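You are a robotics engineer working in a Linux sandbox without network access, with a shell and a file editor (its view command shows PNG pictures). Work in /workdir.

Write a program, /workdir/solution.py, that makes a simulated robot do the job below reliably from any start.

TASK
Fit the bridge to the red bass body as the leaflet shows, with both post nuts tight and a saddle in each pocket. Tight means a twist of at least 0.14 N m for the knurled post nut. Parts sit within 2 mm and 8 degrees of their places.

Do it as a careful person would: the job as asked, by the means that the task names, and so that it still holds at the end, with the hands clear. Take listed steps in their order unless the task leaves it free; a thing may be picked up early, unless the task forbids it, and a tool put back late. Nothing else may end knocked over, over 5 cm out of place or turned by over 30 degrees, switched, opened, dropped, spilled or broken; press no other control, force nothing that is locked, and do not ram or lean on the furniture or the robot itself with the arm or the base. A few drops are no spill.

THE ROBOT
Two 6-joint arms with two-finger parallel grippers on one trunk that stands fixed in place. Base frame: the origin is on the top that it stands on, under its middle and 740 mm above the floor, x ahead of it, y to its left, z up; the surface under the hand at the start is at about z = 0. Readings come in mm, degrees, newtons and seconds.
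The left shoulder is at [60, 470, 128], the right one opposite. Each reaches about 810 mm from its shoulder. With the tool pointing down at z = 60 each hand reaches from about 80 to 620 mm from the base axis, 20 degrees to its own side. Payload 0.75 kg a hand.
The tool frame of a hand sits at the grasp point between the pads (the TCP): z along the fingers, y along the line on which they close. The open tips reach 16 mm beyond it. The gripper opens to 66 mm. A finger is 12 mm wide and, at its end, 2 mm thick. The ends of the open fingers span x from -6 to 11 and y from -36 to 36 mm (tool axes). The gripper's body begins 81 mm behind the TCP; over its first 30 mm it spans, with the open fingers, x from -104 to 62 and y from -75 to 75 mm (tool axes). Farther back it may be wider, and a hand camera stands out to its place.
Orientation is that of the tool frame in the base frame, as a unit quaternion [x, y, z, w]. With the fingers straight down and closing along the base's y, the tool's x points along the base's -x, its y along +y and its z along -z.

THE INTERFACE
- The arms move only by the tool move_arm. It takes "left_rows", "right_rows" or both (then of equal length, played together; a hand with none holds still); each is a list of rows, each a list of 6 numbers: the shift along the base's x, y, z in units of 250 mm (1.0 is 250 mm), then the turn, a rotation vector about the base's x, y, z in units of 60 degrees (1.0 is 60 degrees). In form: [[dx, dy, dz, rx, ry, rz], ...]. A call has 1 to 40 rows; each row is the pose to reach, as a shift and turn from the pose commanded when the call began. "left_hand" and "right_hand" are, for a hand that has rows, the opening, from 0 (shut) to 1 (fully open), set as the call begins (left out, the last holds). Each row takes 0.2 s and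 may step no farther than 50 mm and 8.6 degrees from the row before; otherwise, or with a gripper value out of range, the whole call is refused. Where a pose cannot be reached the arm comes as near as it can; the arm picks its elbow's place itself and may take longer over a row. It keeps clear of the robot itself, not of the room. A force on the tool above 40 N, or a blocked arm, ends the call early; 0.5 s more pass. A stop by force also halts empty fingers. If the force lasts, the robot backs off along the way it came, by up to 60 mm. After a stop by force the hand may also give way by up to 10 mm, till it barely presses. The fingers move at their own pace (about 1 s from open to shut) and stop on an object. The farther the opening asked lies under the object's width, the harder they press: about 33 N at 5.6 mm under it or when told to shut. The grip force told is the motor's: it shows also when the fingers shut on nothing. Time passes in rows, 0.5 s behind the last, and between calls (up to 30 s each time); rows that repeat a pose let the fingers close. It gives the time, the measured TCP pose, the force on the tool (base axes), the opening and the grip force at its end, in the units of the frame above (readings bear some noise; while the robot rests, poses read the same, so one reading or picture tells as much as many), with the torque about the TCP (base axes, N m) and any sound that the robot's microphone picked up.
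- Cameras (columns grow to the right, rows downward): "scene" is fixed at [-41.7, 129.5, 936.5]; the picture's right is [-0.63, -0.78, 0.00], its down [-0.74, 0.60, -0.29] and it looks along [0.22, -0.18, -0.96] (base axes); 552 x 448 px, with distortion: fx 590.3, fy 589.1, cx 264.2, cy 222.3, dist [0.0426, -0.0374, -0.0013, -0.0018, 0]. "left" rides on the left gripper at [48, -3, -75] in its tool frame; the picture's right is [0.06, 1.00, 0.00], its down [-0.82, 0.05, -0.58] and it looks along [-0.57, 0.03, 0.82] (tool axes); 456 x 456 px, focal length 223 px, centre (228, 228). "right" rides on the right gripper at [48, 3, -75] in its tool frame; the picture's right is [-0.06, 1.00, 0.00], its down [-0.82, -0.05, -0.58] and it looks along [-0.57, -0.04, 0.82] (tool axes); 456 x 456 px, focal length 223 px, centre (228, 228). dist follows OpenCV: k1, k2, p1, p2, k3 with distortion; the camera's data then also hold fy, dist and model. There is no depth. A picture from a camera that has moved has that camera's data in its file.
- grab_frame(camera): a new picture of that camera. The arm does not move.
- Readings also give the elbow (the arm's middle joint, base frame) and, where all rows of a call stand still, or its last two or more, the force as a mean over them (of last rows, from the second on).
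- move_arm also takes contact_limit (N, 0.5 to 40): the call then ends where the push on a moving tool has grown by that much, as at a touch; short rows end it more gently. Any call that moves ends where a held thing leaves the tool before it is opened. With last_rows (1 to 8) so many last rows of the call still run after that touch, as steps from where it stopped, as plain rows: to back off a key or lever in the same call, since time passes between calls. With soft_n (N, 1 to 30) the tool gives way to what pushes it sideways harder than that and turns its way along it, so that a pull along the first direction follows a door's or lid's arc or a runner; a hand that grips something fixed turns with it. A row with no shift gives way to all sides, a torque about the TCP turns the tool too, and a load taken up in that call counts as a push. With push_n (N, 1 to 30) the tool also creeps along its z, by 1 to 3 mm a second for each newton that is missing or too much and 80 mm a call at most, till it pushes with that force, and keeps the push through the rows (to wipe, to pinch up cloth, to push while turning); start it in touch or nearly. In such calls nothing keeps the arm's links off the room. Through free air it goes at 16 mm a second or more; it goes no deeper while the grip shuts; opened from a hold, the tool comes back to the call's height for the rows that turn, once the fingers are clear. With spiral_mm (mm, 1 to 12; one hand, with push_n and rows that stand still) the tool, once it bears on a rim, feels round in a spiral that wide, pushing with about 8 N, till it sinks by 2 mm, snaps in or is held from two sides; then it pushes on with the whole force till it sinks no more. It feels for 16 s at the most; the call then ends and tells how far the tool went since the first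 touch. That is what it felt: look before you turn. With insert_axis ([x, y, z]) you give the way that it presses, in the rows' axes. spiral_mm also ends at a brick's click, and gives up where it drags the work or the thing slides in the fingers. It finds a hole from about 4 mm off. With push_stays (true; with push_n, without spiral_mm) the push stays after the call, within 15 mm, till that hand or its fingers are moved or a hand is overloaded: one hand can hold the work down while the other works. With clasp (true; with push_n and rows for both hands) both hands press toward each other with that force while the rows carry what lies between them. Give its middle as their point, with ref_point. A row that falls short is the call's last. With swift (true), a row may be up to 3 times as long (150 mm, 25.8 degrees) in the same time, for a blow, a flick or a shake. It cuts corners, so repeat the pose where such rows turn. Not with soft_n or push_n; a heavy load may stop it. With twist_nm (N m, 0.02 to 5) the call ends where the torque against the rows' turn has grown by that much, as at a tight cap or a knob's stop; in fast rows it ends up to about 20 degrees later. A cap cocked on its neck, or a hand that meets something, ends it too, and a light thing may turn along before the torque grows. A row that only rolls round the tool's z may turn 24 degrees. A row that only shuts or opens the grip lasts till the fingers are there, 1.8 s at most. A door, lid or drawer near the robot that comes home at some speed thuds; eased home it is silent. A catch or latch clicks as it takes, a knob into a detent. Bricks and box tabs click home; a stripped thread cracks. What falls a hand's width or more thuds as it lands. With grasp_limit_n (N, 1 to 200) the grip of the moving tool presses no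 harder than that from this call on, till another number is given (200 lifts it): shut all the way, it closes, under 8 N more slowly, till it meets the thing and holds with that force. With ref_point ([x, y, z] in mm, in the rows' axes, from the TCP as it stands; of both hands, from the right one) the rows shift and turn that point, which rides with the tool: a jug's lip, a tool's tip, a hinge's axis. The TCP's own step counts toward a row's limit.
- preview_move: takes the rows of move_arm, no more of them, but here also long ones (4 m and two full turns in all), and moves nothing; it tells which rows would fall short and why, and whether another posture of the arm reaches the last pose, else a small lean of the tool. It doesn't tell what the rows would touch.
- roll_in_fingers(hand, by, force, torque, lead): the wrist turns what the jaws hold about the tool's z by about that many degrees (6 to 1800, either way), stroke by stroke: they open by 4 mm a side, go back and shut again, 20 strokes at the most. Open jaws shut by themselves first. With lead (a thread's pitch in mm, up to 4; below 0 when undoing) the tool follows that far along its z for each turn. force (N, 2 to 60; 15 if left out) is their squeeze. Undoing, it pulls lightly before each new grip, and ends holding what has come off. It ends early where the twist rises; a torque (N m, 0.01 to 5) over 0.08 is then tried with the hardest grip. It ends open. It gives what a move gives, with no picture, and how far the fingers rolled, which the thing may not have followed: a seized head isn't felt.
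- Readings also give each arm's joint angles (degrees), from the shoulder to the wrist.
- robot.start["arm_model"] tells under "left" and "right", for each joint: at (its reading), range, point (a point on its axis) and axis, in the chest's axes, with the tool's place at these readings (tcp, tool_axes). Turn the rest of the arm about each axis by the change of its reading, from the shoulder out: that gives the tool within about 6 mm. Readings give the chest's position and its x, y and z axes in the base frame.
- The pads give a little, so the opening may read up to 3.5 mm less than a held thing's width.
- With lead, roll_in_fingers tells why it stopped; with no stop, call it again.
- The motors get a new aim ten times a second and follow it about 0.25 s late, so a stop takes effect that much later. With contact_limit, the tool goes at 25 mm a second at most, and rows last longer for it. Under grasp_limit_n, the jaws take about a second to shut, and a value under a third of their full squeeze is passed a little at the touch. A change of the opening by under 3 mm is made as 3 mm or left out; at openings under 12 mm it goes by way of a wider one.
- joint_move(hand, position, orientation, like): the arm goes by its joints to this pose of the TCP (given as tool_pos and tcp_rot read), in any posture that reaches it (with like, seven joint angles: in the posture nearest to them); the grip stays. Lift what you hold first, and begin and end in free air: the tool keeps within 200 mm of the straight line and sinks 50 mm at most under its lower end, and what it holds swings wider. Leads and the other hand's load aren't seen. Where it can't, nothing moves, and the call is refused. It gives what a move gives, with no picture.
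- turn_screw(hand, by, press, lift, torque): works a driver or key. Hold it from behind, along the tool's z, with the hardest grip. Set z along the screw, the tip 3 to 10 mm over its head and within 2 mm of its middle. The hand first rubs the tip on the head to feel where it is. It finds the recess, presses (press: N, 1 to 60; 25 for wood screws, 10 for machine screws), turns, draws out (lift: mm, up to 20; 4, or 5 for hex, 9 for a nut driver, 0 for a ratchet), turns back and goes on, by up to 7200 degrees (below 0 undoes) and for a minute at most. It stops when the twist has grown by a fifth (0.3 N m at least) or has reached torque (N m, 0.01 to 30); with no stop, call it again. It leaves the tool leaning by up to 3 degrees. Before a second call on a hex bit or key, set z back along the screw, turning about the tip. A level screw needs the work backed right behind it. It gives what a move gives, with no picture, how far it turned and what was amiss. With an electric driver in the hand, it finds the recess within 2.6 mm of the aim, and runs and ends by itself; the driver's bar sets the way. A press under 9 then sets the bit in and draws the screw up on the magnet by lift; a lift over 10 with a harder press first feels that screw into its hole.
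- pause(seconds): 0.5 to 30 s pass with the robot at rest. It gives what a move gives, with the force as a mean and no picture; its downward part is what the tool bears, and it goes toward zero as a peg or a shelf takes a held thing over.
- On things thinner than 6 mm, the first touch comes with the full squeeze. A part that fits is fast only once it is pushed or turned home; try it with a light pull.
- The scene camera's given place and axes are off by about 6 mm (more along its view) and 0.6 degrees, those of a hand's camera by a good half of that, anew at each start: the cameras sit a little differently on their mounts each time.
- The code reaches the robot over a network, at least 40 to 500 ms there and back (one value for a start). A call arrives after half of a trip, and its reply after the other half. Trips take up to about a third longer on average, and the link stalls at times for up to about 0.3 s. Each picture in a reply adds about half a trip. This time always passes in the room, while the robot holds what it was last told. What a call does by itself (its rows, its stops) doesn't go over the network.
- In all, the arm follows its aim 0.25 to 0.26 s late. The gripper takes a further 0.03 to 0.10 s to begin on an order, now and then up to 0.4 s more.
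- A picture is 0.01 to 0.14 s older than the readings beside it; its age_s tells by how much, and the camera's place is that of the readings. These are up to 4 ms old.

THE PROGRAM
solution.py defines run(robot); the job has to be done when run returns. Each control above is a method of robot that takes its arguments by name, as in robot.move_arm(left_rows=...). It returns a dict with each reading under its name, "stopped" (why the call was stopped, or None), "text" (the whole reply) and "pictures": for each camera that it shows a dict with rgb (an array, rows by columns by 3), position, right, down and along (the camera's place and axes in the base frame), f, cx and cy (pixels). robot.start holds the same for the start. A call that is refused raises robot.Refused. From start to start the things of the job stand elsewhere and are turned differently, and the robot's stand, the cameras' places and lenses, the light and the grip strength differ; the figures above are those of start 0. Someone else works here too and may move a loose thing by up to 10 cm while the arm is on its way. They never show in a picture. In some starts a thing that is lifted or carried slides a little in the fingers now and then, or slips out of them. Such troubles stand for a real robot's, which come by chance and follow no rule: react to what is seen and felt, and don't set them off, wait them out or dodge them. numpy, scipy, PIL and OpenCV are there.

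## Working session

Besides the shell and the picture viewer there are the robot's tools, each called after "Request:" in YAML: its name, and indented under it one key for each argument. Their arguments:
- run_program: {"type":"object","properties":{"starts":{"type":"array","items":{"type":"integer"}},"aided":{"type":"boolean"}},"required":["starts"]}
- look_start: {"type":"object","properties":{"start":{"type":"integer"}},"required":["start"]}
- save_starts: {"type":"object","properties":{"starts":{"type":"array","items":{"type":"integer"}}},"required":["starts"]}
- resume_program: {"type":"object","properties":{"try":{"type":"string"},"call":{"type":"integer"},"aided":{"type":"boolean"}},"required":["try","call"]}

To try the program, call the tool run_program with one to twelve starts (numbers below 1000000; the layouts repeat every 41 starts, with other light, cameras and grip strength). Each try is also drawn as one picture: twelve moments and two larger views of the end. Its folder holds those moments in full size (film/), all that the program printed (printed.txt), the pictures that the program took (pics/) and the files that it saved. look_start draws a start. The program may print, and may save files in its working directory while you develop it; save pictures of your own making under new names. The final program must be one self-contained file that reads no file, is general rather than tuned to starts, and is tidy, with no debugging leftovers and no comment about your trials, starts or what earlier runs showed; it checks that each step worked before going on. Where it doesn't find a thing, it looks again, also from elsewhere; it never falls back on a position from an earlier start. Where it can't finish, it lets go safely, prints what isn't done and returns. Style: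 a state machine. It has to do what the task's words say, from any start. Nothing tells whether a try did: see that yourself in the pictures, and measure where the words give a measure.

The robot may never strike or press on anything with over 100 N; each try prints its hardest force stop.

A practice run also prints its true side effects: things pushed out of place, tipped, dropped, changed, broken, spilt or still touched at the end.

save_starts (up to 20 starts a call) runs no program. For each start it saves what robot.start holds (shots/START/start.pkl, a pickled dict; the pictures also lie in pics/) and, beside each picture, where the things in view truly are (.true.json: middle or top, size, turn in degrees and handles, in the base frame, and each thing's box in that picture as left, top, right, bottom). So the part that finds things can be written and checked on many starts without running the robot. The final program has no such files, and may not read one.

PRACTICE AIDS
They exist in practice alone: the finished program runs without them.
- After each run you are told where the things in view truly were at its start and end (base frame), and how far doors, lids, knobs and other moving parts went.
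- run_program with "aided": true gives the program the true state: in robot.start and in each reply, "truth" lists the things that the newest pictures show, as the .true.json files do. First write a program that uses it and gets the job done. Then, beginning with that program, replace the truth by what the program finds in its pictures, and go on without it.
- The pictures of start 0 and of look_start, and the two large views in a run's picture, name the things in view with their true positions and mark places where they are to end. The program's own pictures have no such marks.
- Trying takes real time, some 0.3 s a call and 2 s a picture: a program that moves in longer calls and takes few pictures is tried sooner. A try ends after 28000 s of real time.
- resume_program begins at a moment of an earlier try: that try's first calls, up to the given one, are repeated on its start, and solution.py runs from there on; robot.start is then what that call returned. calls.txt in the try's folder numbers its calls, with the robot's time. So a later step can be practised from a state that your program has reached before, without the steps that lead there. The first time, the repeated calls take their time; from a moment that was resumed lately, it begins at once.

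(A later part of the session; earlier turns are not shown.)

View /workdir/tmp/a.png

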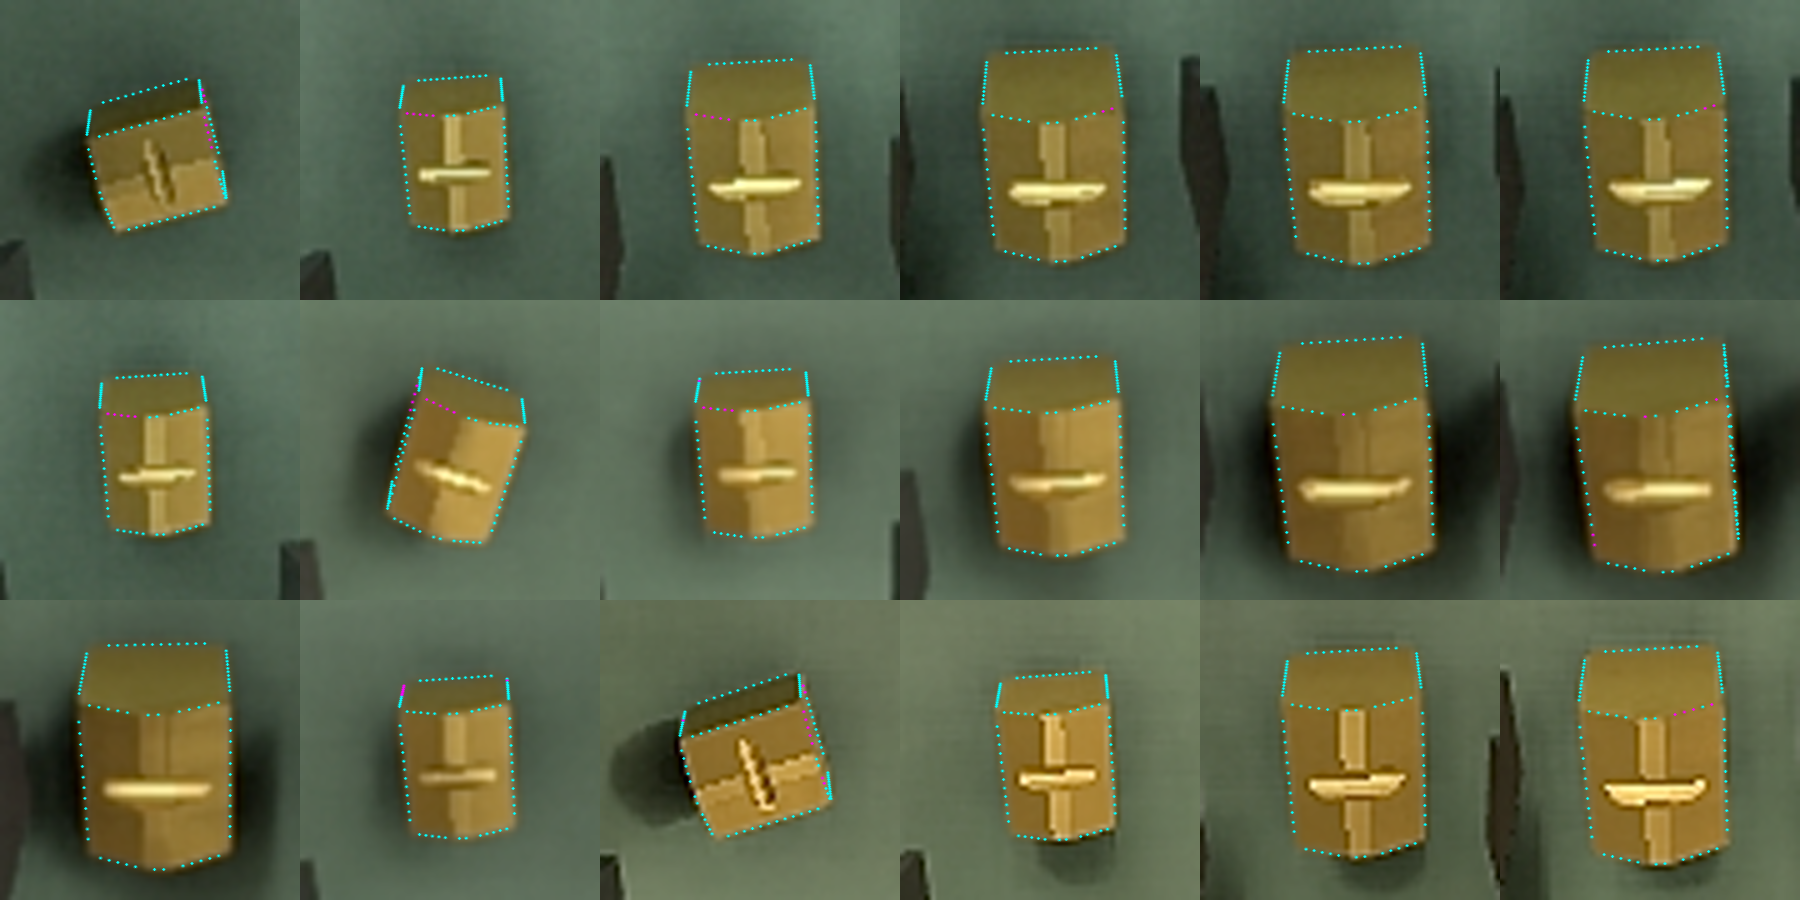

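```bash
cd /workdir && ls && wc -l src/* && cat build.sh && cat src/1_geometry.py src/2_vision.py
```

```text
__pycache__
build.sh
dev
pics
runs
shots
solution.py
src
start0
tmp
   84 src/1_geometry.py
  338 src/2_vision.py
  168 src/3_arm.py
  125 src/4_world.py
  275 src/5_job.py
   79 src/debug.py
 1069 total
#!/bin/bash
# build.sh [tail-file]: development build;  build.sh final: the clean program
cd /workdir
if [ "$1" = final ]; then cat src/[1-9]_*.py | grep -v '#dbg$' > solution.py
else cat src/[1-8]_*.py src/debug.py > tmp/lib.py; cat tmp/lib.py ${1:-src/9_run.py} > solution.py; fi
python3 -m py_compile solution.py
"""Fits the bridge to the bass body: the bar onto the posts, both nuts tight, four saddles in.

Lengths are in mm and angles in degrees.  A pose is a 4 x 4 matrix; a twist is a shift followed
by a rotation vector, both in the base's axes.  The arms' readings are some degrees off, so each
arm is calibrated from its own pictures, and every grasp and fit is steered by the hand's camera.
"""
from collections import namedtuple

import cv2
import numpy as np
from scipy import ndimage
from scipy.spatial.transform import Rotation


class Setback(Exception):
    """A step did not work; the state machine decides how to go on."""


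# ------------------------------------------------------------------ poses

def pose(position=(0, 0, 0), axes=np.eye(3)):
    T = np.eye(4)
    T[:3, :3], T[:3, 3] = axes, position
    return T


def rotation(vector):
    return cv2.Rodrigues(np.radians(np.asarray(vector, float)))[0]


def turn(x=0., y=0., z=0.):
    return pose(axes=rotation([x, y, z]))


def shift(x=0., y=0., z=0.):
    return pose([x, y, z])


def lying(x, y, yaw):
    """The pose of a thing that stands on the table."""
    return shift(x, y) @ turn(z=yaw)


def inverse(T):
    return pose(-T[:3, :3].T @ T[:3, 3], T[:3, :3].T)


def moved(T, twist):
    return pose(T[:3, 3] + twist[:3], rotation(twist[3:]) @ T[:3, :3])


def between(A, B):
    """The twist that takes pose B to pose A."""
    spin = Rotation.from_matrix(A[:3, :3] @ B[:3, :3].T).as_rotvec(degrees=True)
    return np.r_[A[:3, 3] - B[:3, 3], spin]


def placed(T, points):
    return np.asarray(points) @ T[:3, :3].T + T[:3, 3]


def yaw_of(T):
    return np.degrees(np.arctan2(T[1, 0], T[0, 0]))


def tilt_of(T):
    return np.degrees(np.arccos(np.clip(T[2, 2], -1, 1)))


def wrapped(angle, period=360):
    return (angle + period / 2) % period - period / 2


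def norm(v):
    return np.linalg.norm(v, axis=-1)


def nearest_rotation(columns):
    u, _, v = np.linalg.svd(np.array(columns, float).T)
    return u @ v


DOWN = turn(y=180)


# ------------------------------------------------------------------ pictures

class View:
    """A hand camera's picture, white-balanced by the table, with the fingers masked out."""

    def __init__(self, picture, arm):
        self.arm, self.joints, self.opening = arm, arm.joints, arm.opening
        self.focal = picture['f']
        self.centre = np.array([picture['cx'], picture['cy']]) - 0.5
        self.rgb = picture['rgb']  #dbg
        image = cv2.GaussianBlur(picture['rgb'].astype(np.float32), (0, 0), 0.7)
        tint = self.tints(image)
        green = (tint.max(axis=2) < -0.06) & (tint.mean(axis=2) < -0.13) & (image[..., 1] > 40)
        if green.mean() > 0.08:
            red, blue = np.exp(np.array(TABLE_TINT) - np.median(tint[green], axis=0))
            arm.balance = np.array([red, 1, blue], np.float32)
        self.image = image * arm.balance
        self.refresh()

    @staticmethod
    def tints(image):
        """Log ratios of red and of blue to green."""
        return np.log((image[..., ::2] + 4) / (image[..., 1:2] + 4))

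    def refresh(self):
        """Takes over the arm's newest calibration."""
        self.tool = self.arm.true_pose(self.joints)
        self.pose = self.tool @ self.arm.mount
        hidden = np.zeros(self.image.shape[:2], np.uint8)
        for side in (1, -1):
            back, tip, front, heel, far = self.project(placed(self.tool, finger_corners(side, self.opening)))
            outline = [back + 6 * (far - back), back, tip, front, front + 6 * (heel - front)]
            cv2.fillPoly(hidden, [np.round(outline).astype(np.int32)], 1)
        self.hidden = cv2.dilate(hidden, np.ones((5, 5), np.uint8)) > 0

    def project(self, points):
        local = placed(inverse(self.pose), points)
        return local[..., :2] / np.maximum(local[..., 2:], 1e-3) * self.focal + self.centre

    def on_level(self, pixels, height):
        flat = (np.asarray(pixels, float) - self.centre) / self.focal
        rays = np.concatenate([flat, np.ones_like(flat[..., :1])], axis=-1) @ self.pose[:3, :3].T
        return self.pose[:3, 3] + rays * (height - self.pose[2, 3]) / np.minimum(rays[..., 2:], -1e-3)

    def sample(self, pixels, image=None):
        pixels = pixels.astype(np.float32)
        return cv2.remap(self.image if image is None else image, pixels[..., 0], pixels[..., 1],
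                         cv2.INTER_CUBIC, borderMode=cv2.BORDER_REPLICATE)

    def lookup(self, mask, pixels, border=3):
        """The mask at these pixels; False beyond the picture."""
        size = np.array(mask.shape[::-1])
        index = np.round(np.clip(pixels, -1, size)).astype(int)
        inside = ((index >= border) & (index < size - border)).all(axis=-1)
        index = np.clip(index, 0, size - 1)
        return inside & mask[index[..., 1], index[..., 0]]

    def shows(self, pixels):
        return self.lookup(~self.hidden, pixels)

    def colours(self):
        """Masks of the table, of brass, of the red body and of what is black, grey or white."""
        red, blue = np.moveaxis(self.tints(cv2.GaussianBlur(self.image, (0, 0), 0.6)), 2, 0)
        table = (red + blue < -0.24) & (red < -0.05) & (blue > -0.5)
        brass = (blue < -0.5) & (red < 0.6)
        grey = ~table & (np.abs(red) < 0.3) & (np.abs(blue) < 0.33)
        return Colours(*(mask & ~self.hidden for mask in (table, brass, red > 0.6, grey)))


Colours = namedtuple('Colours', 'table brass red grey')
TABLE_TINT = (-0.2, -0.22)

# ------------------------------------------------------------------ edge models
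# An edge point is a row: place, tangent, outward direction, and the colour weights whose sum
# falls on the way out (all zero: any change of colour).

ANY = np.zeros(3)
LIGHT = np.array([0.3, 0.55, 0.15])
BRASS = np.array([0., 1., -1.2])


def segment(a, b, outward, colour, step=1.5, margin=0.1):
    a, b = np.asarray(a, float), np.asarray(b, float)
    count = max(1, int(round(norm(b - a) / step)))
    share = margin + (1 - 2 * margin) * (np.arange(count) + 0.5) / count
    rest = np.r_[(b - a) / norm(b - a), outward, colour]
    return np.c_[a + share[:, None] * (b - a), np.tile(rest, (count, 1))]


def circle(centre, radius, colour, count=16):
    angle = (np.arange(count) + 0.5) * 2 * np.pi / count
    out = np.c_[np.cos(angle), np.sin(angle), np.zeros(count)]
    return np.c_[np.asarray(centre) + radius * out, np.cross([0, 0, 1], out), out, np.tile(colour, (count, 1))]


def facing(edges, eye):
    return edges[((eye - edges[:, :3]) * edges[:, 6:9]).sum(axis=1) > 0]


def silhouette(corners, eye, colour, step):
    """The outline of a convex solid as seen from the eye."""
    middle = corners.mean(axis=0)
    axes = np.linalg.svd((middle - eye)[None])[2]
    local = (corners - eye) @ axes.T
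    order = cv2.convexHull((1e3 * local[:, 1:] / local[:, :1]).astype(np.float32), returnPoints=False).ravel()
    pairs = zip(corners[order], corners[np.roll(order, 1)])
    return np.vstack([segment(a, b, (a + b) / 2 - middle, colour, step) for a, b in pairs])


def finger_corners(side, opening):
    """Corners of a finger's outline in the tool frame: three at the tip, two farther back."""
    corners = np.array([[8.54, 1.72, TIP], [8.3, 0, TIP], [-1.4, 0, TIP], [-17.9, 4.64, -30], [15.8, 17.4, -20]])
    corners[:, 1] = side * (corners[:, 1] + opening / 2)
    return corners


def finger_edges(opening):
    edges = []
    for side in (1, -1):
        back, tip, front, heel, far = finger_corners(side, opening)
        edges += [segment(tip, front, [0, -side, 0], -LIGHT, 1.2, 0.15),
                  segment(front, heel, [0, -side, 0], -LIGHT, 2), segment(back, far, [1, 0, 0], -LIGHT, 1.7)]
    return np.vstack(edges)


TIP = 15.9                                  # the fingers' ends along the tool's z
STRINGS = (np.arange(4) - 1.5) * 19
# The body's frame: on the table under the middle between the posts, x from post to post,
# y away from the neck.
FERRULES = np.array([[x, 41.3, 42.3] for x in STRINGS])
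POLES = np.array([[x, y, 49.5] for y in (-75.9, -160.9) for x in STRINGS])
POSTS = (50, -50)
WHEEL_TOP, POST_TOP = 47., 65.
BAR_TOP, POCKET_DEPTH = 10., 4.
POCKETS = np.c_[STRINGS, -STRINGS * 2 / 19]
NUT_RADIUS, NUT_TOP = 8.8, 9.
SADDLE_CORNERS = np.array([[x, side * y, z] for x in (7, -7) for side in (1, -1)
                           for y, z in ((6, 0), (6, 12.5), (1.2, 15))], float)

BODY_EDGES = np.vstack([circle(c, 2., -LIGHT, 12) for c in FERRULES] + [circle(c, 4., LIGHT) for c in POLES])


def bar_outline(height=BAR_TOP):
    edges = []
    for side in (1, -1):
        edges += [segment([-54, 14 * side, height], [54, 14 * side, height], [0, side, 0], LIGHT, 2.5, 0),
                  segment([63 * side, -5, height], [63 * side, 5, height], [side, 0, 0], LIGHT, 2, 0)]
        for across in (1, -1):
            arc = circle([54 * side, 5 * across, height], 9, LIGHT, 20)
            edges.append(arc[(arc[:, 6] * side > 0) & (arc[:, 7] * across > 0)])
    return np.vstack(edges)


def pocket_rim(x, y):
    middle, half = np.array([x, y, BAR_TOP]), np.array([7.3, 6.3, 0])
    return np.vstack([segment(middle + half * (out - along), middle + half * (out + along), out, -LIGHT, 2.2, 0.12)
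                      for out in np.array([[1, 0, 0], [-1, 0, 0], [0, 1, 0], [0, -1, 0]])
                      for along in [np.cross([0, 0, 1], out)]])


BAR_EDGES = np.vstack([bar_outline()] + [circle([x, 0, BAR_TOP], 3.2, -LIGHT, 14) for x in POSTS]
                      + [pocket_rim(*pocket) for pocket in POCKETS])


def nut_edges(eye):
    return np.vstack([circle([0, 0, NUT_TOP], NUT_RADIUS, ANY, 36), circle([0, 0, NUT_TOP], 3., ANY, 14),
                      facing(circle([0, 0, 0], NUT_RADIUS, ANY, 36), eye)])


EDGES = {'body': lambda eye: BODY_EDGES, 'bar': lambda eye: BAR_EDGES, 'nut': nut_edges,
         'saddle': lambda eye: silhouette(SADDLE_CORNERS, eye, BRASS, 1.)}

# ------------------------------------------------------------------ fitting a model to a picture

Fit = namedtuple('Fit', 'pose covariance matched share')


def find_edges(view, X, edges, reach):
    """For each edge point: where its edge lies in the picture, the normal, the strength, and if it shows."""
    points = placed(X, edges[:, :3])
    pixels = view.project(points)
    along = view.project(points + 0.2 * edges[:, 3:6] @ X[:3, :3].T) - pixels
    outward = view.project(points + 0.02 * edges[:, 6:9] @ X[:3, :3].T) - pixels
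    normal = np.c_[along[:, 1], -along[:, 0]] / (norm(along)[:, None] + 1e-9)
    normal *= np.where((normal * outward).sum(axis=1) < 0, -1, 1)[:, None]
    steps = np.arange(-reach - 1, reach + 1.01, 0.5)
    profile = view.sample(pixels[:, None] + steps[:, None] * normal[:, None])
    fall, colour = profile[:, :-2] - profile[:, 2:], edges[:, None, 9:]
    fall = np.where(colour.any(axis=2), (fall * colour).sum(axis=2), norm(fall) / 1.7)
    before, here, after, steps = fall[:, :-2], fall[:, 1:-1], fall[:, 2:], steps[2:-2]
    peaks = np.where((here >= before) & (here > after), here, 0)
    best = np.arange(len(edges)), np.argmax(peaks * np.exp(-0.5 * (steps / reach) ** 2), axis=1)
    bend = np.minimum(before[best] - 2 * here[best] + after[best], -1e-6)
    offset = steps[best[1]] + np.clip(0.25 * (before[best] - after[best]) / bend, -0.5, 0.5)
    found = pixels + offset[:, None] * normal
    shown = view.shows(pixels)
    return found, normal, peaks[best] * (shown & view.shows(found)), shown


def pixel_slopes(view, X, points, normal):
    """How far points move along their normals in the picture for a twist of the pose X."""
    local = placed(inverse(view.pose), points)
    depth = np.maximum(local[:, 2:], 1)
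    slope = np.c_[normal, -(normal * local[:, :2]).sum(axis=1, keepdims=True) / depth] * view.focal / depth
    slope = slope @ view.pose[:3, :3].T
    return np.c_[slope, np.radians(np.cross(points - X[:3, 3], slope))]


def fit_edges(view, model, expected, spread, start=None, reaches=(4, 3, 2, 1.5, 1.5)):
    """Robustly fits a model's edges.  `spread` is the doubt in the expected pose, along and about its own axes."""
    axes = np.kron(np.eye(2), expected[:3, :3])
    X, prior = expected if start is None else start, axes / np.square(spread) @ axes.T
    for reach in reaches:
        edges = model(placed(inverse(X), view.pose[:3, 3]))
        found, normal, strength, shown = find_edges(view, X, edges, reach)
        trust = np.clip((strength - 2) / 6, 0, 1)
        for stage in (1, 2, 3):
            points = placed(X, edges[:, :3])
            miss = ((found - view.project(points)) * normal).sum(axis=1)
            slopes = pixel_slopes(view, X, points, normal)
            weight = 4 * trust / (1 + (miss / max(0.45, 0.45 * reach / stage)) ** 2) ** 2
            normal_matrix = slopes.T @ (slopes * weight[:, None]) + prior
            X = moved(X, np.linalg.solve(normal_matrix, slopes.T @ (weight * miss) - prior @ between(X, expected)))
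    good = (trust > 0.2) & (np.abs(miss) < 0.7)
    fit = Fit(X, np.linalg.inv(normal_matrix), int(good.sum()), good.sum() / max(shown.sum(), 1))
    DBG.fit(view, fit, points, good, shown)  #dbg
    return fit


def best_fit(view, model, starts, spread):
    return max((fit_edges(view, model, X, spread) for X in starts), key=lambda fit: fit.matched * fit.share)


# ------------------------------------------------------------------ finding things in a picture

def ring_kernel(radius):
    middle = int(radius + 1)
    kernel = np.zeros((2 * middle + 1, 2 * middle + 1), np.uint8)
    angle = np.arange(12) * np.pi / 6
    kernel[tuple(np.round(middle + radius * np.array([np.sin(angle), np.cos(angle)])).astype(int))] = 1
    return kernel


def find_marks(view):
    """Pixels of light spots on dark (the pickups' poles) and of dark spots in light rings (the ferrules)."""
    green, brightest = np.log(np.maximum(view.image[..., 1], 0) + 12), view.image.max(axis=2)
    poles = ferrules = np.zeros_like(green)
    for radius in (3, 4.2, 6, 8.5, 12, 17):
        around = np.log(cv2.dilate(brightest, ring_kernel(radius)) + 12)
        poles = np.maximum(poles, cv2.GaussianBlur(green, (0, 0), radius / 5) - around)
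        around = cv2.erode(green, ring_kernel(0.55 * radius))
        ferrules = np.maximum(ferrules, around - cv2.GaussianBlur(green, (0, 0), radius / 10))
    return [cv2.connectedComponentsWithStats(((score > least) & ~view.hidden).astype(np.uint8))[3][1:]
            for score, least in ((poles, 0.35), (ferrules, 0.2))]


def rows_of_marks(view, pixels, height):
    """Poses of rows of marks that are spaced like the strings (one inner mark may be missing)."""
    spots = view.on_level(pixels, height)[:, :2]
    for i, j in zip(*np.nonzero(np.abs(norm(spots[:, None] - spots) - 57) < 11)):
        inner = spots[i] + np.array([[1 / 3], [2 / 3]]) * (spots[j] - spots[i])
        if norm(spots[:, None] - inner).min() < 1.5:
            along = spots[j] - spots[i]
            yield lying(*(spots[i] + spots[j]) / 2, np.degrees(np.arctan2(along[1], along[0])))


def find_body(view, spread, expected):
    """The body's pose from its poles and ferrules, wherever it lies in the picture; or None.

    The poles alone don't tell which way round it lies, so they only serve near the expected pose.
    """
    poles, ferrules = find_marks(view)
    on_red = cv2.blur(view.colours().red.astype(np.float32), (101, 101)) > 0.05
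    poles, ferrules = poles[view.lookup(on_red, poles)], ferrules[view.lookup(on_red, ferrules)]
    if len(poles) < 3:
        return None
    marks, found = np.vstack([POLES, FERRULES]), np.vstack([poles, ferrules])
    unlike = 1e3 * ((np.arange(len(marks)) < len(POLES))[:, None] != (np.arange(len(found)) < len(poles)))
    prior, best, best_score = np.diag(1 / np.square(spread, dtype=float)), None, 6.5
    for guess in [row @ shift(y=-y) for row in rows_of_marks(view, poles, POLES[0, 2]) for y in POLES[::4, 1]]:
        X = guess
        for tolerance in (2, 14, 8, 4, 2):
            points = placed(X, marks)
            pixels = view.project(points)
            gaps = norm(pixels[:, None] - found) + unlike
            near = gaps.min(axis=1) < 1 + tolerance * view.focal / norm(points - view.pose[:3, 3])
            miss = (found[gaps.argmin(axis=1)] - pixels)[near].T.ravel()
            slopes = np.vstack([pixel_slopes(view, X, points[near], np.tile(n, (near.sum(), 1))) for n in np.eye(2)])
            X = moved(X, np.linalg.solve(slopes.T @ slopes + prior, slopes.T @ miss - prior @ between(X, guess)))
        twist = between(X, guess)
        score = near.sum() - 0.1 * twist @ prior @ twist
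        familiar = expected is not None and norm((X - expected)[:2, 3]) < 60 and X[:3, 0] @ expected[:3, 0] > 0.9
        if score > best_score and near[:4].any() and (near[8:].sum() > 1 or familiar):
            best, best_score = X, score
    return best


def find_parts(view):
    """Kind and rough pose of the loose parts on the table, and the mask of the table with these parts."""
    colours, parts = view.colours(), []
    clear = colours.table.copy()
    for mask, kinds in ((colours.brass, ('saddle',)), (colours.grey, ('nut', 'bar'))):
        mask = cv2.morphologyEx(mask.astype(np.uint8), cv2.MORPH_OPEN if len(kinds) > 1 else cv2.MORPH_CLOSE,
                                np.ones((3, 3), np.uint8))
        for contour in cv2.findContours(mask, cv2.RETR_EXTERNAL, cv2.CHAIN_APPROX_NONE)[0]:
            if len(contour) < 10:
                continue
            blob = cv2.drawContours(np.zeros_like(mask), [contour], 0, 1, -1)
            rim = cv2.dilate(blob, np.ones((9, 9), np.uint8)) > cv2.dilate(blob, np.ones((5, 5), np.uint8))
            if colours.table[rim].mean() < 0.45 or not view.shows(contour[:, 0]).all():
                continue
            middle = view.on_level(np.argwhere(blob).mean(axis=0)[::-1], 7)
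            ray = middle - view.pose[:3, 3]
            steep = -ray[2] / norm(ray)
            if steep < 0.5 or norm(ray) > 560:
                continue
            outline = view.on_level(contour[:, 0], 7)[:, :2].astype(np.float32)
            size = np.sqrt(cv2.contourArea(outline) * steep) + norm(ray) / view.focal
            centre, sides, angle = cv2.minAreaRect(outline)
            long, short = max(sides), min(sides)
            darker = np.median(view.image[blob > 0, 1]) < 0.9 * np.median(view.image[rim, 1])
            if 'saddle' in kinds and 10 < size < 21 and long * steep < 30:
                parts.append(('saddle', lying(*middle[:2], 0)))
            elif 'nut' in kinds and 11.5 < size < 21 and long * steep < 26 and darker:
                parts.append(('nut', lying(*middle[:2], 0)))
            elif 'bar' in kinds and 108 < long < 146 and 20 < short < 44 and not darker:
                rough = lying(*centre, angle + 90 * (sides[1] > sides[0]))
                fit = fit_edges(view, EDGES['bar'], rough, [8, 8, 4, 1, 1, 5], reaches=(5, 4, 3, 2, 1.5))
                if fit.share < 0.55:
                    continue
                parts.append(('bar', lying(*view.on_level(view.project(placed(fit.pose, [0, 0, 7])), 7)[:2],
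                                           yaw_of(fit.pose))))
            else:
                continue
            clear |= cv2.dilate(blob, np.ones((7, 7), np.uint8)) > 0
    return parts, clear
```

```bash
cd /workdir && cat src/3_arm.py src/4_world.py
```

```text
# ------------------------------------------------------------------ the arms

ROW_UNITS = np.array([250] * 3 + [60] * 3)
FULL_OPENING = 66.
STICTION = np.array([0.2, 0.8, 0.4, 0.4, 0.45, 0.4])       # how far each joint's aim may be off before it moves
FINGERTIPS = shift(z=TIP)


class Arm:
    """One arm with its hand camera.

    `joints` are the angles as read, `aim` those at which it would rest without friction.  `errors`
    holds the joints' offsets, the shoulder's shift and a twist of the camera about the fingertips.
    """

    def __init__(self, robot, side):
        self.robot, self.side = robot, side
        model, picture = robot.start['arm_model'][side], robot.start['pictures'][side]
        used = [i for i, (low, high) in enumerate(model['range']) if high > low]
        chest = np.array(robot.start['chest position'])
        self.home, self.limits = np.array(model['at'])[used], np.array(model['range'])[used]
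        self.pivots, self.axes = np.array(model['point'])[used] + chest, np.array(model['axis'])[used]
        self.axes /= norm(self.axes)[:, None]
        self.home_pose = pose(chest + model['tcp'], nearest_rotation(model['tool_axes']))
        self.shoulder = self.pivots[1]
        self.span = norm(np.diff(self.pivots[[1, 2, 4]], axis=0)).sum()
        self.wrist = placed(inverse(self.home_pose), self.pivots[4])
        self.errors, self.balance = np.zeros(15), np.ones(3, np.float32)
        self.joints = self.home
        self.take(robot.start)
        self.aim = self.joints
        camera = pose(picture['position'], nearest_rotation([picture[key] for key in ('right', 'down', 'along')]))
        self.first_mount = inverse(self.chain(self.joints)[0]) @ camera

    # kinematics

    def chain(self, q):
        """The tool's pose and each joint's axis and pivot at the angles q."""
        R, t, axes, pivots = np.eye(3), np.zeros(3), [], []
        for axis, pivot, angle in zip(self.axes, self.pivots, q - self.home):
            axes.append(R @ axis)
            pivots.append(R @ pivot + t)
            R = R @ rotation(axis * angle)
            t = pivots[-1] - R @ pivot
        return pose(t, R) @ self.home_pose, np.array(axes), np.array(pivots)

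    @staticmethod
    def twists(axes, pivots, point):
        """The twist at a point for one degree about each axis, as columns."""
        return np.vstack([np.radians(np.cross(axes, point - pivots)).T, axes.T])

    def converge(self, T, q):
        for _ in range(40):
            reached, axes, pivots = self.chain(q)
            miss = between(T, reached)
            if np.abs(miss).max() < 1e-3:
                break
            J = self.twists(axes, pivots, reached[:3, 3])
            step = np.linalg.solve(J.T @ J + 1e-4 * np.eye(6), J.T @ miss)
            q = q + step * min(1, 15 / np.abs(step[:5]).max())
        return q, np.abs(miss).max() < 0.01

    def true_pose(self, q):
        return shift(*self.errors[6:9]) @ self.chain(q + self.errors[:6])[0]

    @property
    def tool(self):
        return self.true_pose(self.joints)

    @property
    def mount(self):
        return moved(FINGERTIPS, self.errors[9:]) @ inverse(FINGERTIPS) @ self.first_mount

    def stretch(self, T):
        """How far short of a straight arm the tool's pose T is."""
        return self.span - norm(placed(T, self.wrist) - self.errors[6:9] - self.shoulder)

    def solve(self, T, near=None):
        """The joint angles that truly put the tool at T, or None."""
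        if not 4 < self.stretch(T) < 400:
            return None
        seed = (self.home if near is None else near).copy()
        if near is None:
            was, now = (p[:2] - self.shoulder[:2] for p in (self.pivots[4], placed(T, self.wrist)))
            seed[0] += self.axes[0, 2] * np.degrees(np.arctan2(was[0] * now[1] - was[1] * now[0], was @ now))
        q, reached = self.converge(shift(*-self.errors[6:9]) @ T, seed + self.errors[:6])
        q = q - self.errors[:6]
        if near is None:
            q = wrapped(q)
        within = (q > self.limits[:, 0] + 2).all() and (q < self.limits[:, 1] - 2).all()
        return q if reached and within and abs(q[3]) < 75 and q[4] > 15 else None

    def command(self, q):
        """The pose to command so that the arm, sagging under its weight, rests at the angles q."""
        T, axes, pivots = self.chain(q)
        elbow, wrist, tool = (np.cross(axes, point - pivots)[:, 2] / -1000 for point in (pivots[2], pivots[4], T[:3, 3]))
        sag = [0, 2.5 * elbow[1] - 0.8 * wrist[1] + 2.1 * tool[1], 3 * wrist[2] - 1.5 * tool[2],
               3.5 * tool[3], 3.5 * tool[4], 0]
        return self.chain(q - sag)[0]

    # talking to the robot

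    def take(self, reply):
        self.reply = reply
        axes = Rotation.from_quat(reply[self.side + '_tcp_rot']).as_matrix()
        seed = np.delete(reply[self.side + '_joint angles'], 2)
        self.joints = self.converge(pose(reply[self.side + '_tool_pos'], axes), seed)[0]
        self.opening = reply[self.side + '_width']
        return reply

    def look(self):
        picture = self.robot.grab_frame(camera=self.side)['pictures'][self.side]
        DBG.look(self)  #dbg
        return View(picture, self)

    def play(self, aims, opening=None, **options):
        """Moves through these aims.  Returns why the robot stopped early, or None."""
        if opening is not None:
            options[self.side + '_hand'] = opening / FULL_OPENING
        for first in range(0, len(aims), 40):
            base, batch = self.command(self.aim), aims[first:first + 40]
            rows = [(between(self.command(q), base) / ROW_UNITS).tolist() for q in batch]
            reply = self.take(self.robot.move_arm(**{self.side + '_rows': rows}, **options))
            self.aim = self.joints if reply['stopped'] else batch[-1]
            if reply['stopped']:
                return reply['stopped']
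        return None

    # motions

    def sweep(self, start, goal, pace=1.):
        """Aims on the straight way in joint space."""
        fine = start + np.linspace(0, 1, 9)[:, None] * (goal - start)
        poses = [self.chain(q)[0] for q in fine]
        steps = np.array([between(A, B) for A, B in zip(poses[1:], poses)])
        count = int(np.ceil(8 * max(norm(steps[:, :3]).max() / 30, norm(steps[:, 3:]).max() / 7, 1e-3) / pace))
        return list(start + np.linspace(0, 1, count + 1)[1:, None] * (goal - start))

    def line(self, T, step=6.):
        """Aims on the straight way of the tool to T."""
        start, q, aims = self.true_pose(self.aim), self.aim, []
        way = between(T, start)
        count = int(np.ceil(max(norm(way[:3]) / step, norm(way[3:]) / 4, 1e-3)))
        for share in np.linspace(0, 1, count + 1)[1:]:
            q = self.solve(moved(start, share * way), q)
            if q is None:
                raise Setback('a pose is out of reach')
            aims.append(q)
        return aims

    def settle(self, aims, rows=26, lead=True, **options):
        """Follows the aims and ends with a fading shake, so that friction leaves no joint behind."""
        fade = np.linspace(1.8, 0, rows)
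        size = np.r_[np.full(len(aims), 1.2 if lead else 0), fade]
        aims = list(aims) + [aims[-1]] * rows
        stopped = self.play([q + STICTION * s * (-1) ** i for i, (q, s) in enumerate(zip(aims, size))], **options)
        if stopped:
            raise Setback('the arm was stopped: ' + str(stopped))
        DBG.landing(self)  #dbg
        self.aim = self.joints

    def glide(self, T, **options):
        self.settle(self.line(T), **options)

    def set_fingers(self, opening, **options):
        self.play([self.aim] * 5, opening, **options)


# ------------------------------------------------------------------ what is known of the table

class Thing:
    def __init__(self, kind, X):
        self.kind, self.pose = kind, X


Sighting = namedtuple('Sighting', 'arm joints thing local root')
ARM_DOUBT = np.array([2, 1, 1, 5, 2, 4] + [2, 2, 2] + [0.15, 0.15, 0.4, 0.25, 0.25, 0.25])
SIGHTING_DOUBT = np.array([0.3, 0.3, 0.3, 0.12, 0.12, 0.12])
PLANAR = [0, 1, 5]                          # the parts of a twist that leave a thing flat on the table


class Calibration:
    """Finds both arms' errors, and the things' poses, that explain all sightings best."""

    def __init__(self, arms):
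        self.arms, self.sightings = arms, []

    def add(self, view, thing, X, root):
        self.sightings.append(Sighting(view.arm, view.joints, thing, inverse(view.pose) @ X, root))

    def add_pose(self, view, thing, fit):
        far = max(1, norm(fit.pose[:3, 3] - view.pose[:3, 3]) / 200)
        covariance = fit.covariance + np.diag((far * SIGHTING_DOUBT) ** 2)
        self.add(view, thing, fit.pose, np.linalg.inv(np.linalg.cholesky(covariance)))

    def add_bearing(self, view, thing, X, doubt):
        across = np.linalg.svd((placed(X, [0, 0, 7]) - view.pose[:3, 3])[None])[2][1:]
        self.add(view, thing, X, np.c_[across / doubt, np.zeros((2, 3))])

    def solve(self):
        things = list(dict.fromkeys(sighting.thing for sighting in self.sightings))
        for rounds_left in range(4, -1, -1):
            stiffness = np.r_[np.tile(ARM_DOUBT ** -2, 2), np.full(3 * len(things), 1e-4)]
            matrix = np.diag(stiffness)
            pull = -stiffness * np.r_[self.arms[0].errors, self.arms[1].errors, np.zeros(3 * len(things))]
            for sighting in self.sightings:
                miss, slopes = self.linearise(sighting)
                index = np.r_[15 * self.arms.index(sighting.arm) + np.arange(15),
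                              30 + 3 * things.index(sighting.thing) + np.arange(3)]
                weight = 1 / (1 + miss @ miss / (16 * 6 ** rounds_left))
                matrix[np.ix_(index, index)] += weight * slopes.T @ slopes
                pull[index] -= weight * slopes.T @ miss
            step = np.linalg.solve(matrix, pull)
            for arm, change in zip(self.arms, step[:30].reshape(2, 15)):
                arm.errors = arm.errors + change
            for thing, (x, y, yaw) in zip(things, step[30:].reshape(-1, 3)):
                thing.pose = moved(thing.pose, np.array([x, y, 0, 0, 0, yaw]))

    @staticmethod
    def linearise(sighting):
        arm = sighting.arm
        tool, axes, pivots = arm.chain(sighting.joints + arm.errors[:6])
        seen = tool @ arm.mount @ sighting.local
        slopes = np.c_[arm.twists(axes, pivots, seen[:3, 3]), np.eye(6)[:, :3],
                       np.vstack([tool[:3, :3], np.zeros((3, 3))]),
                       arm.twists(tool[:3, :3].T, (tool @ FINGERTIPS)[:3, 3], seen[:3, 3]), -np.eye(6)[:, PLANAR]]
        miss = between(shift(*arm.errors[6:9]) @ seen, sighting.thing.pose)
        return sighting.root @ miss, sighting.root @ slopes


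def hand_hull(opening):
    """Spheres (x, y, z, radius in the tool frame) that stand for the fingers, the gripper and the wrist."""
    back = np.array([0, 10, 22, 36, 50, 65, 80.])
    fingers = [[x, side * (opening / 2 + y), TIP - b, 0] for b in back for side in (1, -1)
               for x in (-1.4 - 0.36 * b, 3.5, 8.5 + 0.2 * b) for y in (0.1 * b, 1.7 + 0.44 * b)]
    gripper = [[x, y, z, 0] for x in np.linspace(-104, 62, 6) for y in np.linspace(-75, 75, 5) for z in (-81, -111)]
    return np.array(fingers + gripper + [[55, 0, -85, 25], [0, 0, -150, 50], [0, 0, -200, 50]])


def part_hull(kind):
    if kind == 'bar':
        return np.array([[x, y, 4, 7] for x in np.linspace(-56, 56, 11) for y in (-7, 7)])
    return np.array([[0, 0, 7, 10.]])


class Terrain:
    """Distances to all that stands on the table, from where the pictures show bare table."""

    CELL = 4.
    CORNER = np.array([-100., -480., 0.])

    def __init__(self, views, body):
        cells = np.stack(np.mgrid[:200, :240, :1], axis=-1)[:, :, 0] * self.CELL + self.CORNER
        bare = np.zeros(cells.shape[:2], bool)
        for view in views:
            bare |= view.lookup(find_parts(view)[1], view.project(cells)) & (norm(cells - view.pose[:3, 3]) < 650)
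        taken = ndimage.binary_opening(~bare, np.ones((2, 2)))
        x, y, _ = np.moveaxis(placed(inverse(body), cells), 2, 0)
        on_body = (np.abs(x) < 156) & (y > -355) & (y < 94)
        large = ndimage.maximum_filter(ndimage.minimum_filter(taken & ~on_body, 27), 27)
        run = np.cumsum(large, axis=0)
        run -= np.maximum.accumulate(np.where(large, 0, run), axis=0)
        height = np.where(taken, np.where(on_body, 42., 28.), 0)
        height[(np.abs(x) < 52) & (y < -50) & (y > -190)] = 52
        height[(np.abs(x) < 64) & (np.abs(y) < 15)] = 68
        height[large] = np.minimum(265, 10 + 2.05 * self.CELL * run[large])     # a leaflet leans back
        height[norm(cells) < 50] = 40
        height[norm(cells) < 28] = 400                                          # the robot's own mast
        self.height = height
        solid = np.arange(72) * self.CELL + 1 < height[..., None]
        distance = ndimage.distance_transform_edt(~solid) - ndimage.distance_transform_edt(solid)
        self.distance = (self.CELL * (distance - 0.5 * np.sign(distance))).astype(np.float32)

    def clearance(self, spheres, parts=()):
        """The least gap between these spheres and the terrain or the parts."""
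        index = (spheres[:, :3] - self.CORNER) / self.CELL
        gap = (ndimage.map_coordinates(self.distance, index.T, order=1, mode='nearest') - spheres[:, 3]).min()
        low = spheres[spheres[:, 2] < 50]
        for part in parts if len(low) else ():
            other = carried(part.pose, part_hull(part.kind))
            gap = min(gap, (norm(low[:, None, :3] - other[:, :3]) - low[:, 3:] - other[:, 3]).min())
        return gap


def carried(T, spheres):
    return np.c_[placed(T, spheres[:, :3]), spheres[:, 3]]


def crowding(gap, wanted=9.):
    """The cost of coming this near to something."""
    return max(0, wanted - gap) + 5 * max(0, 2 - gap)
```

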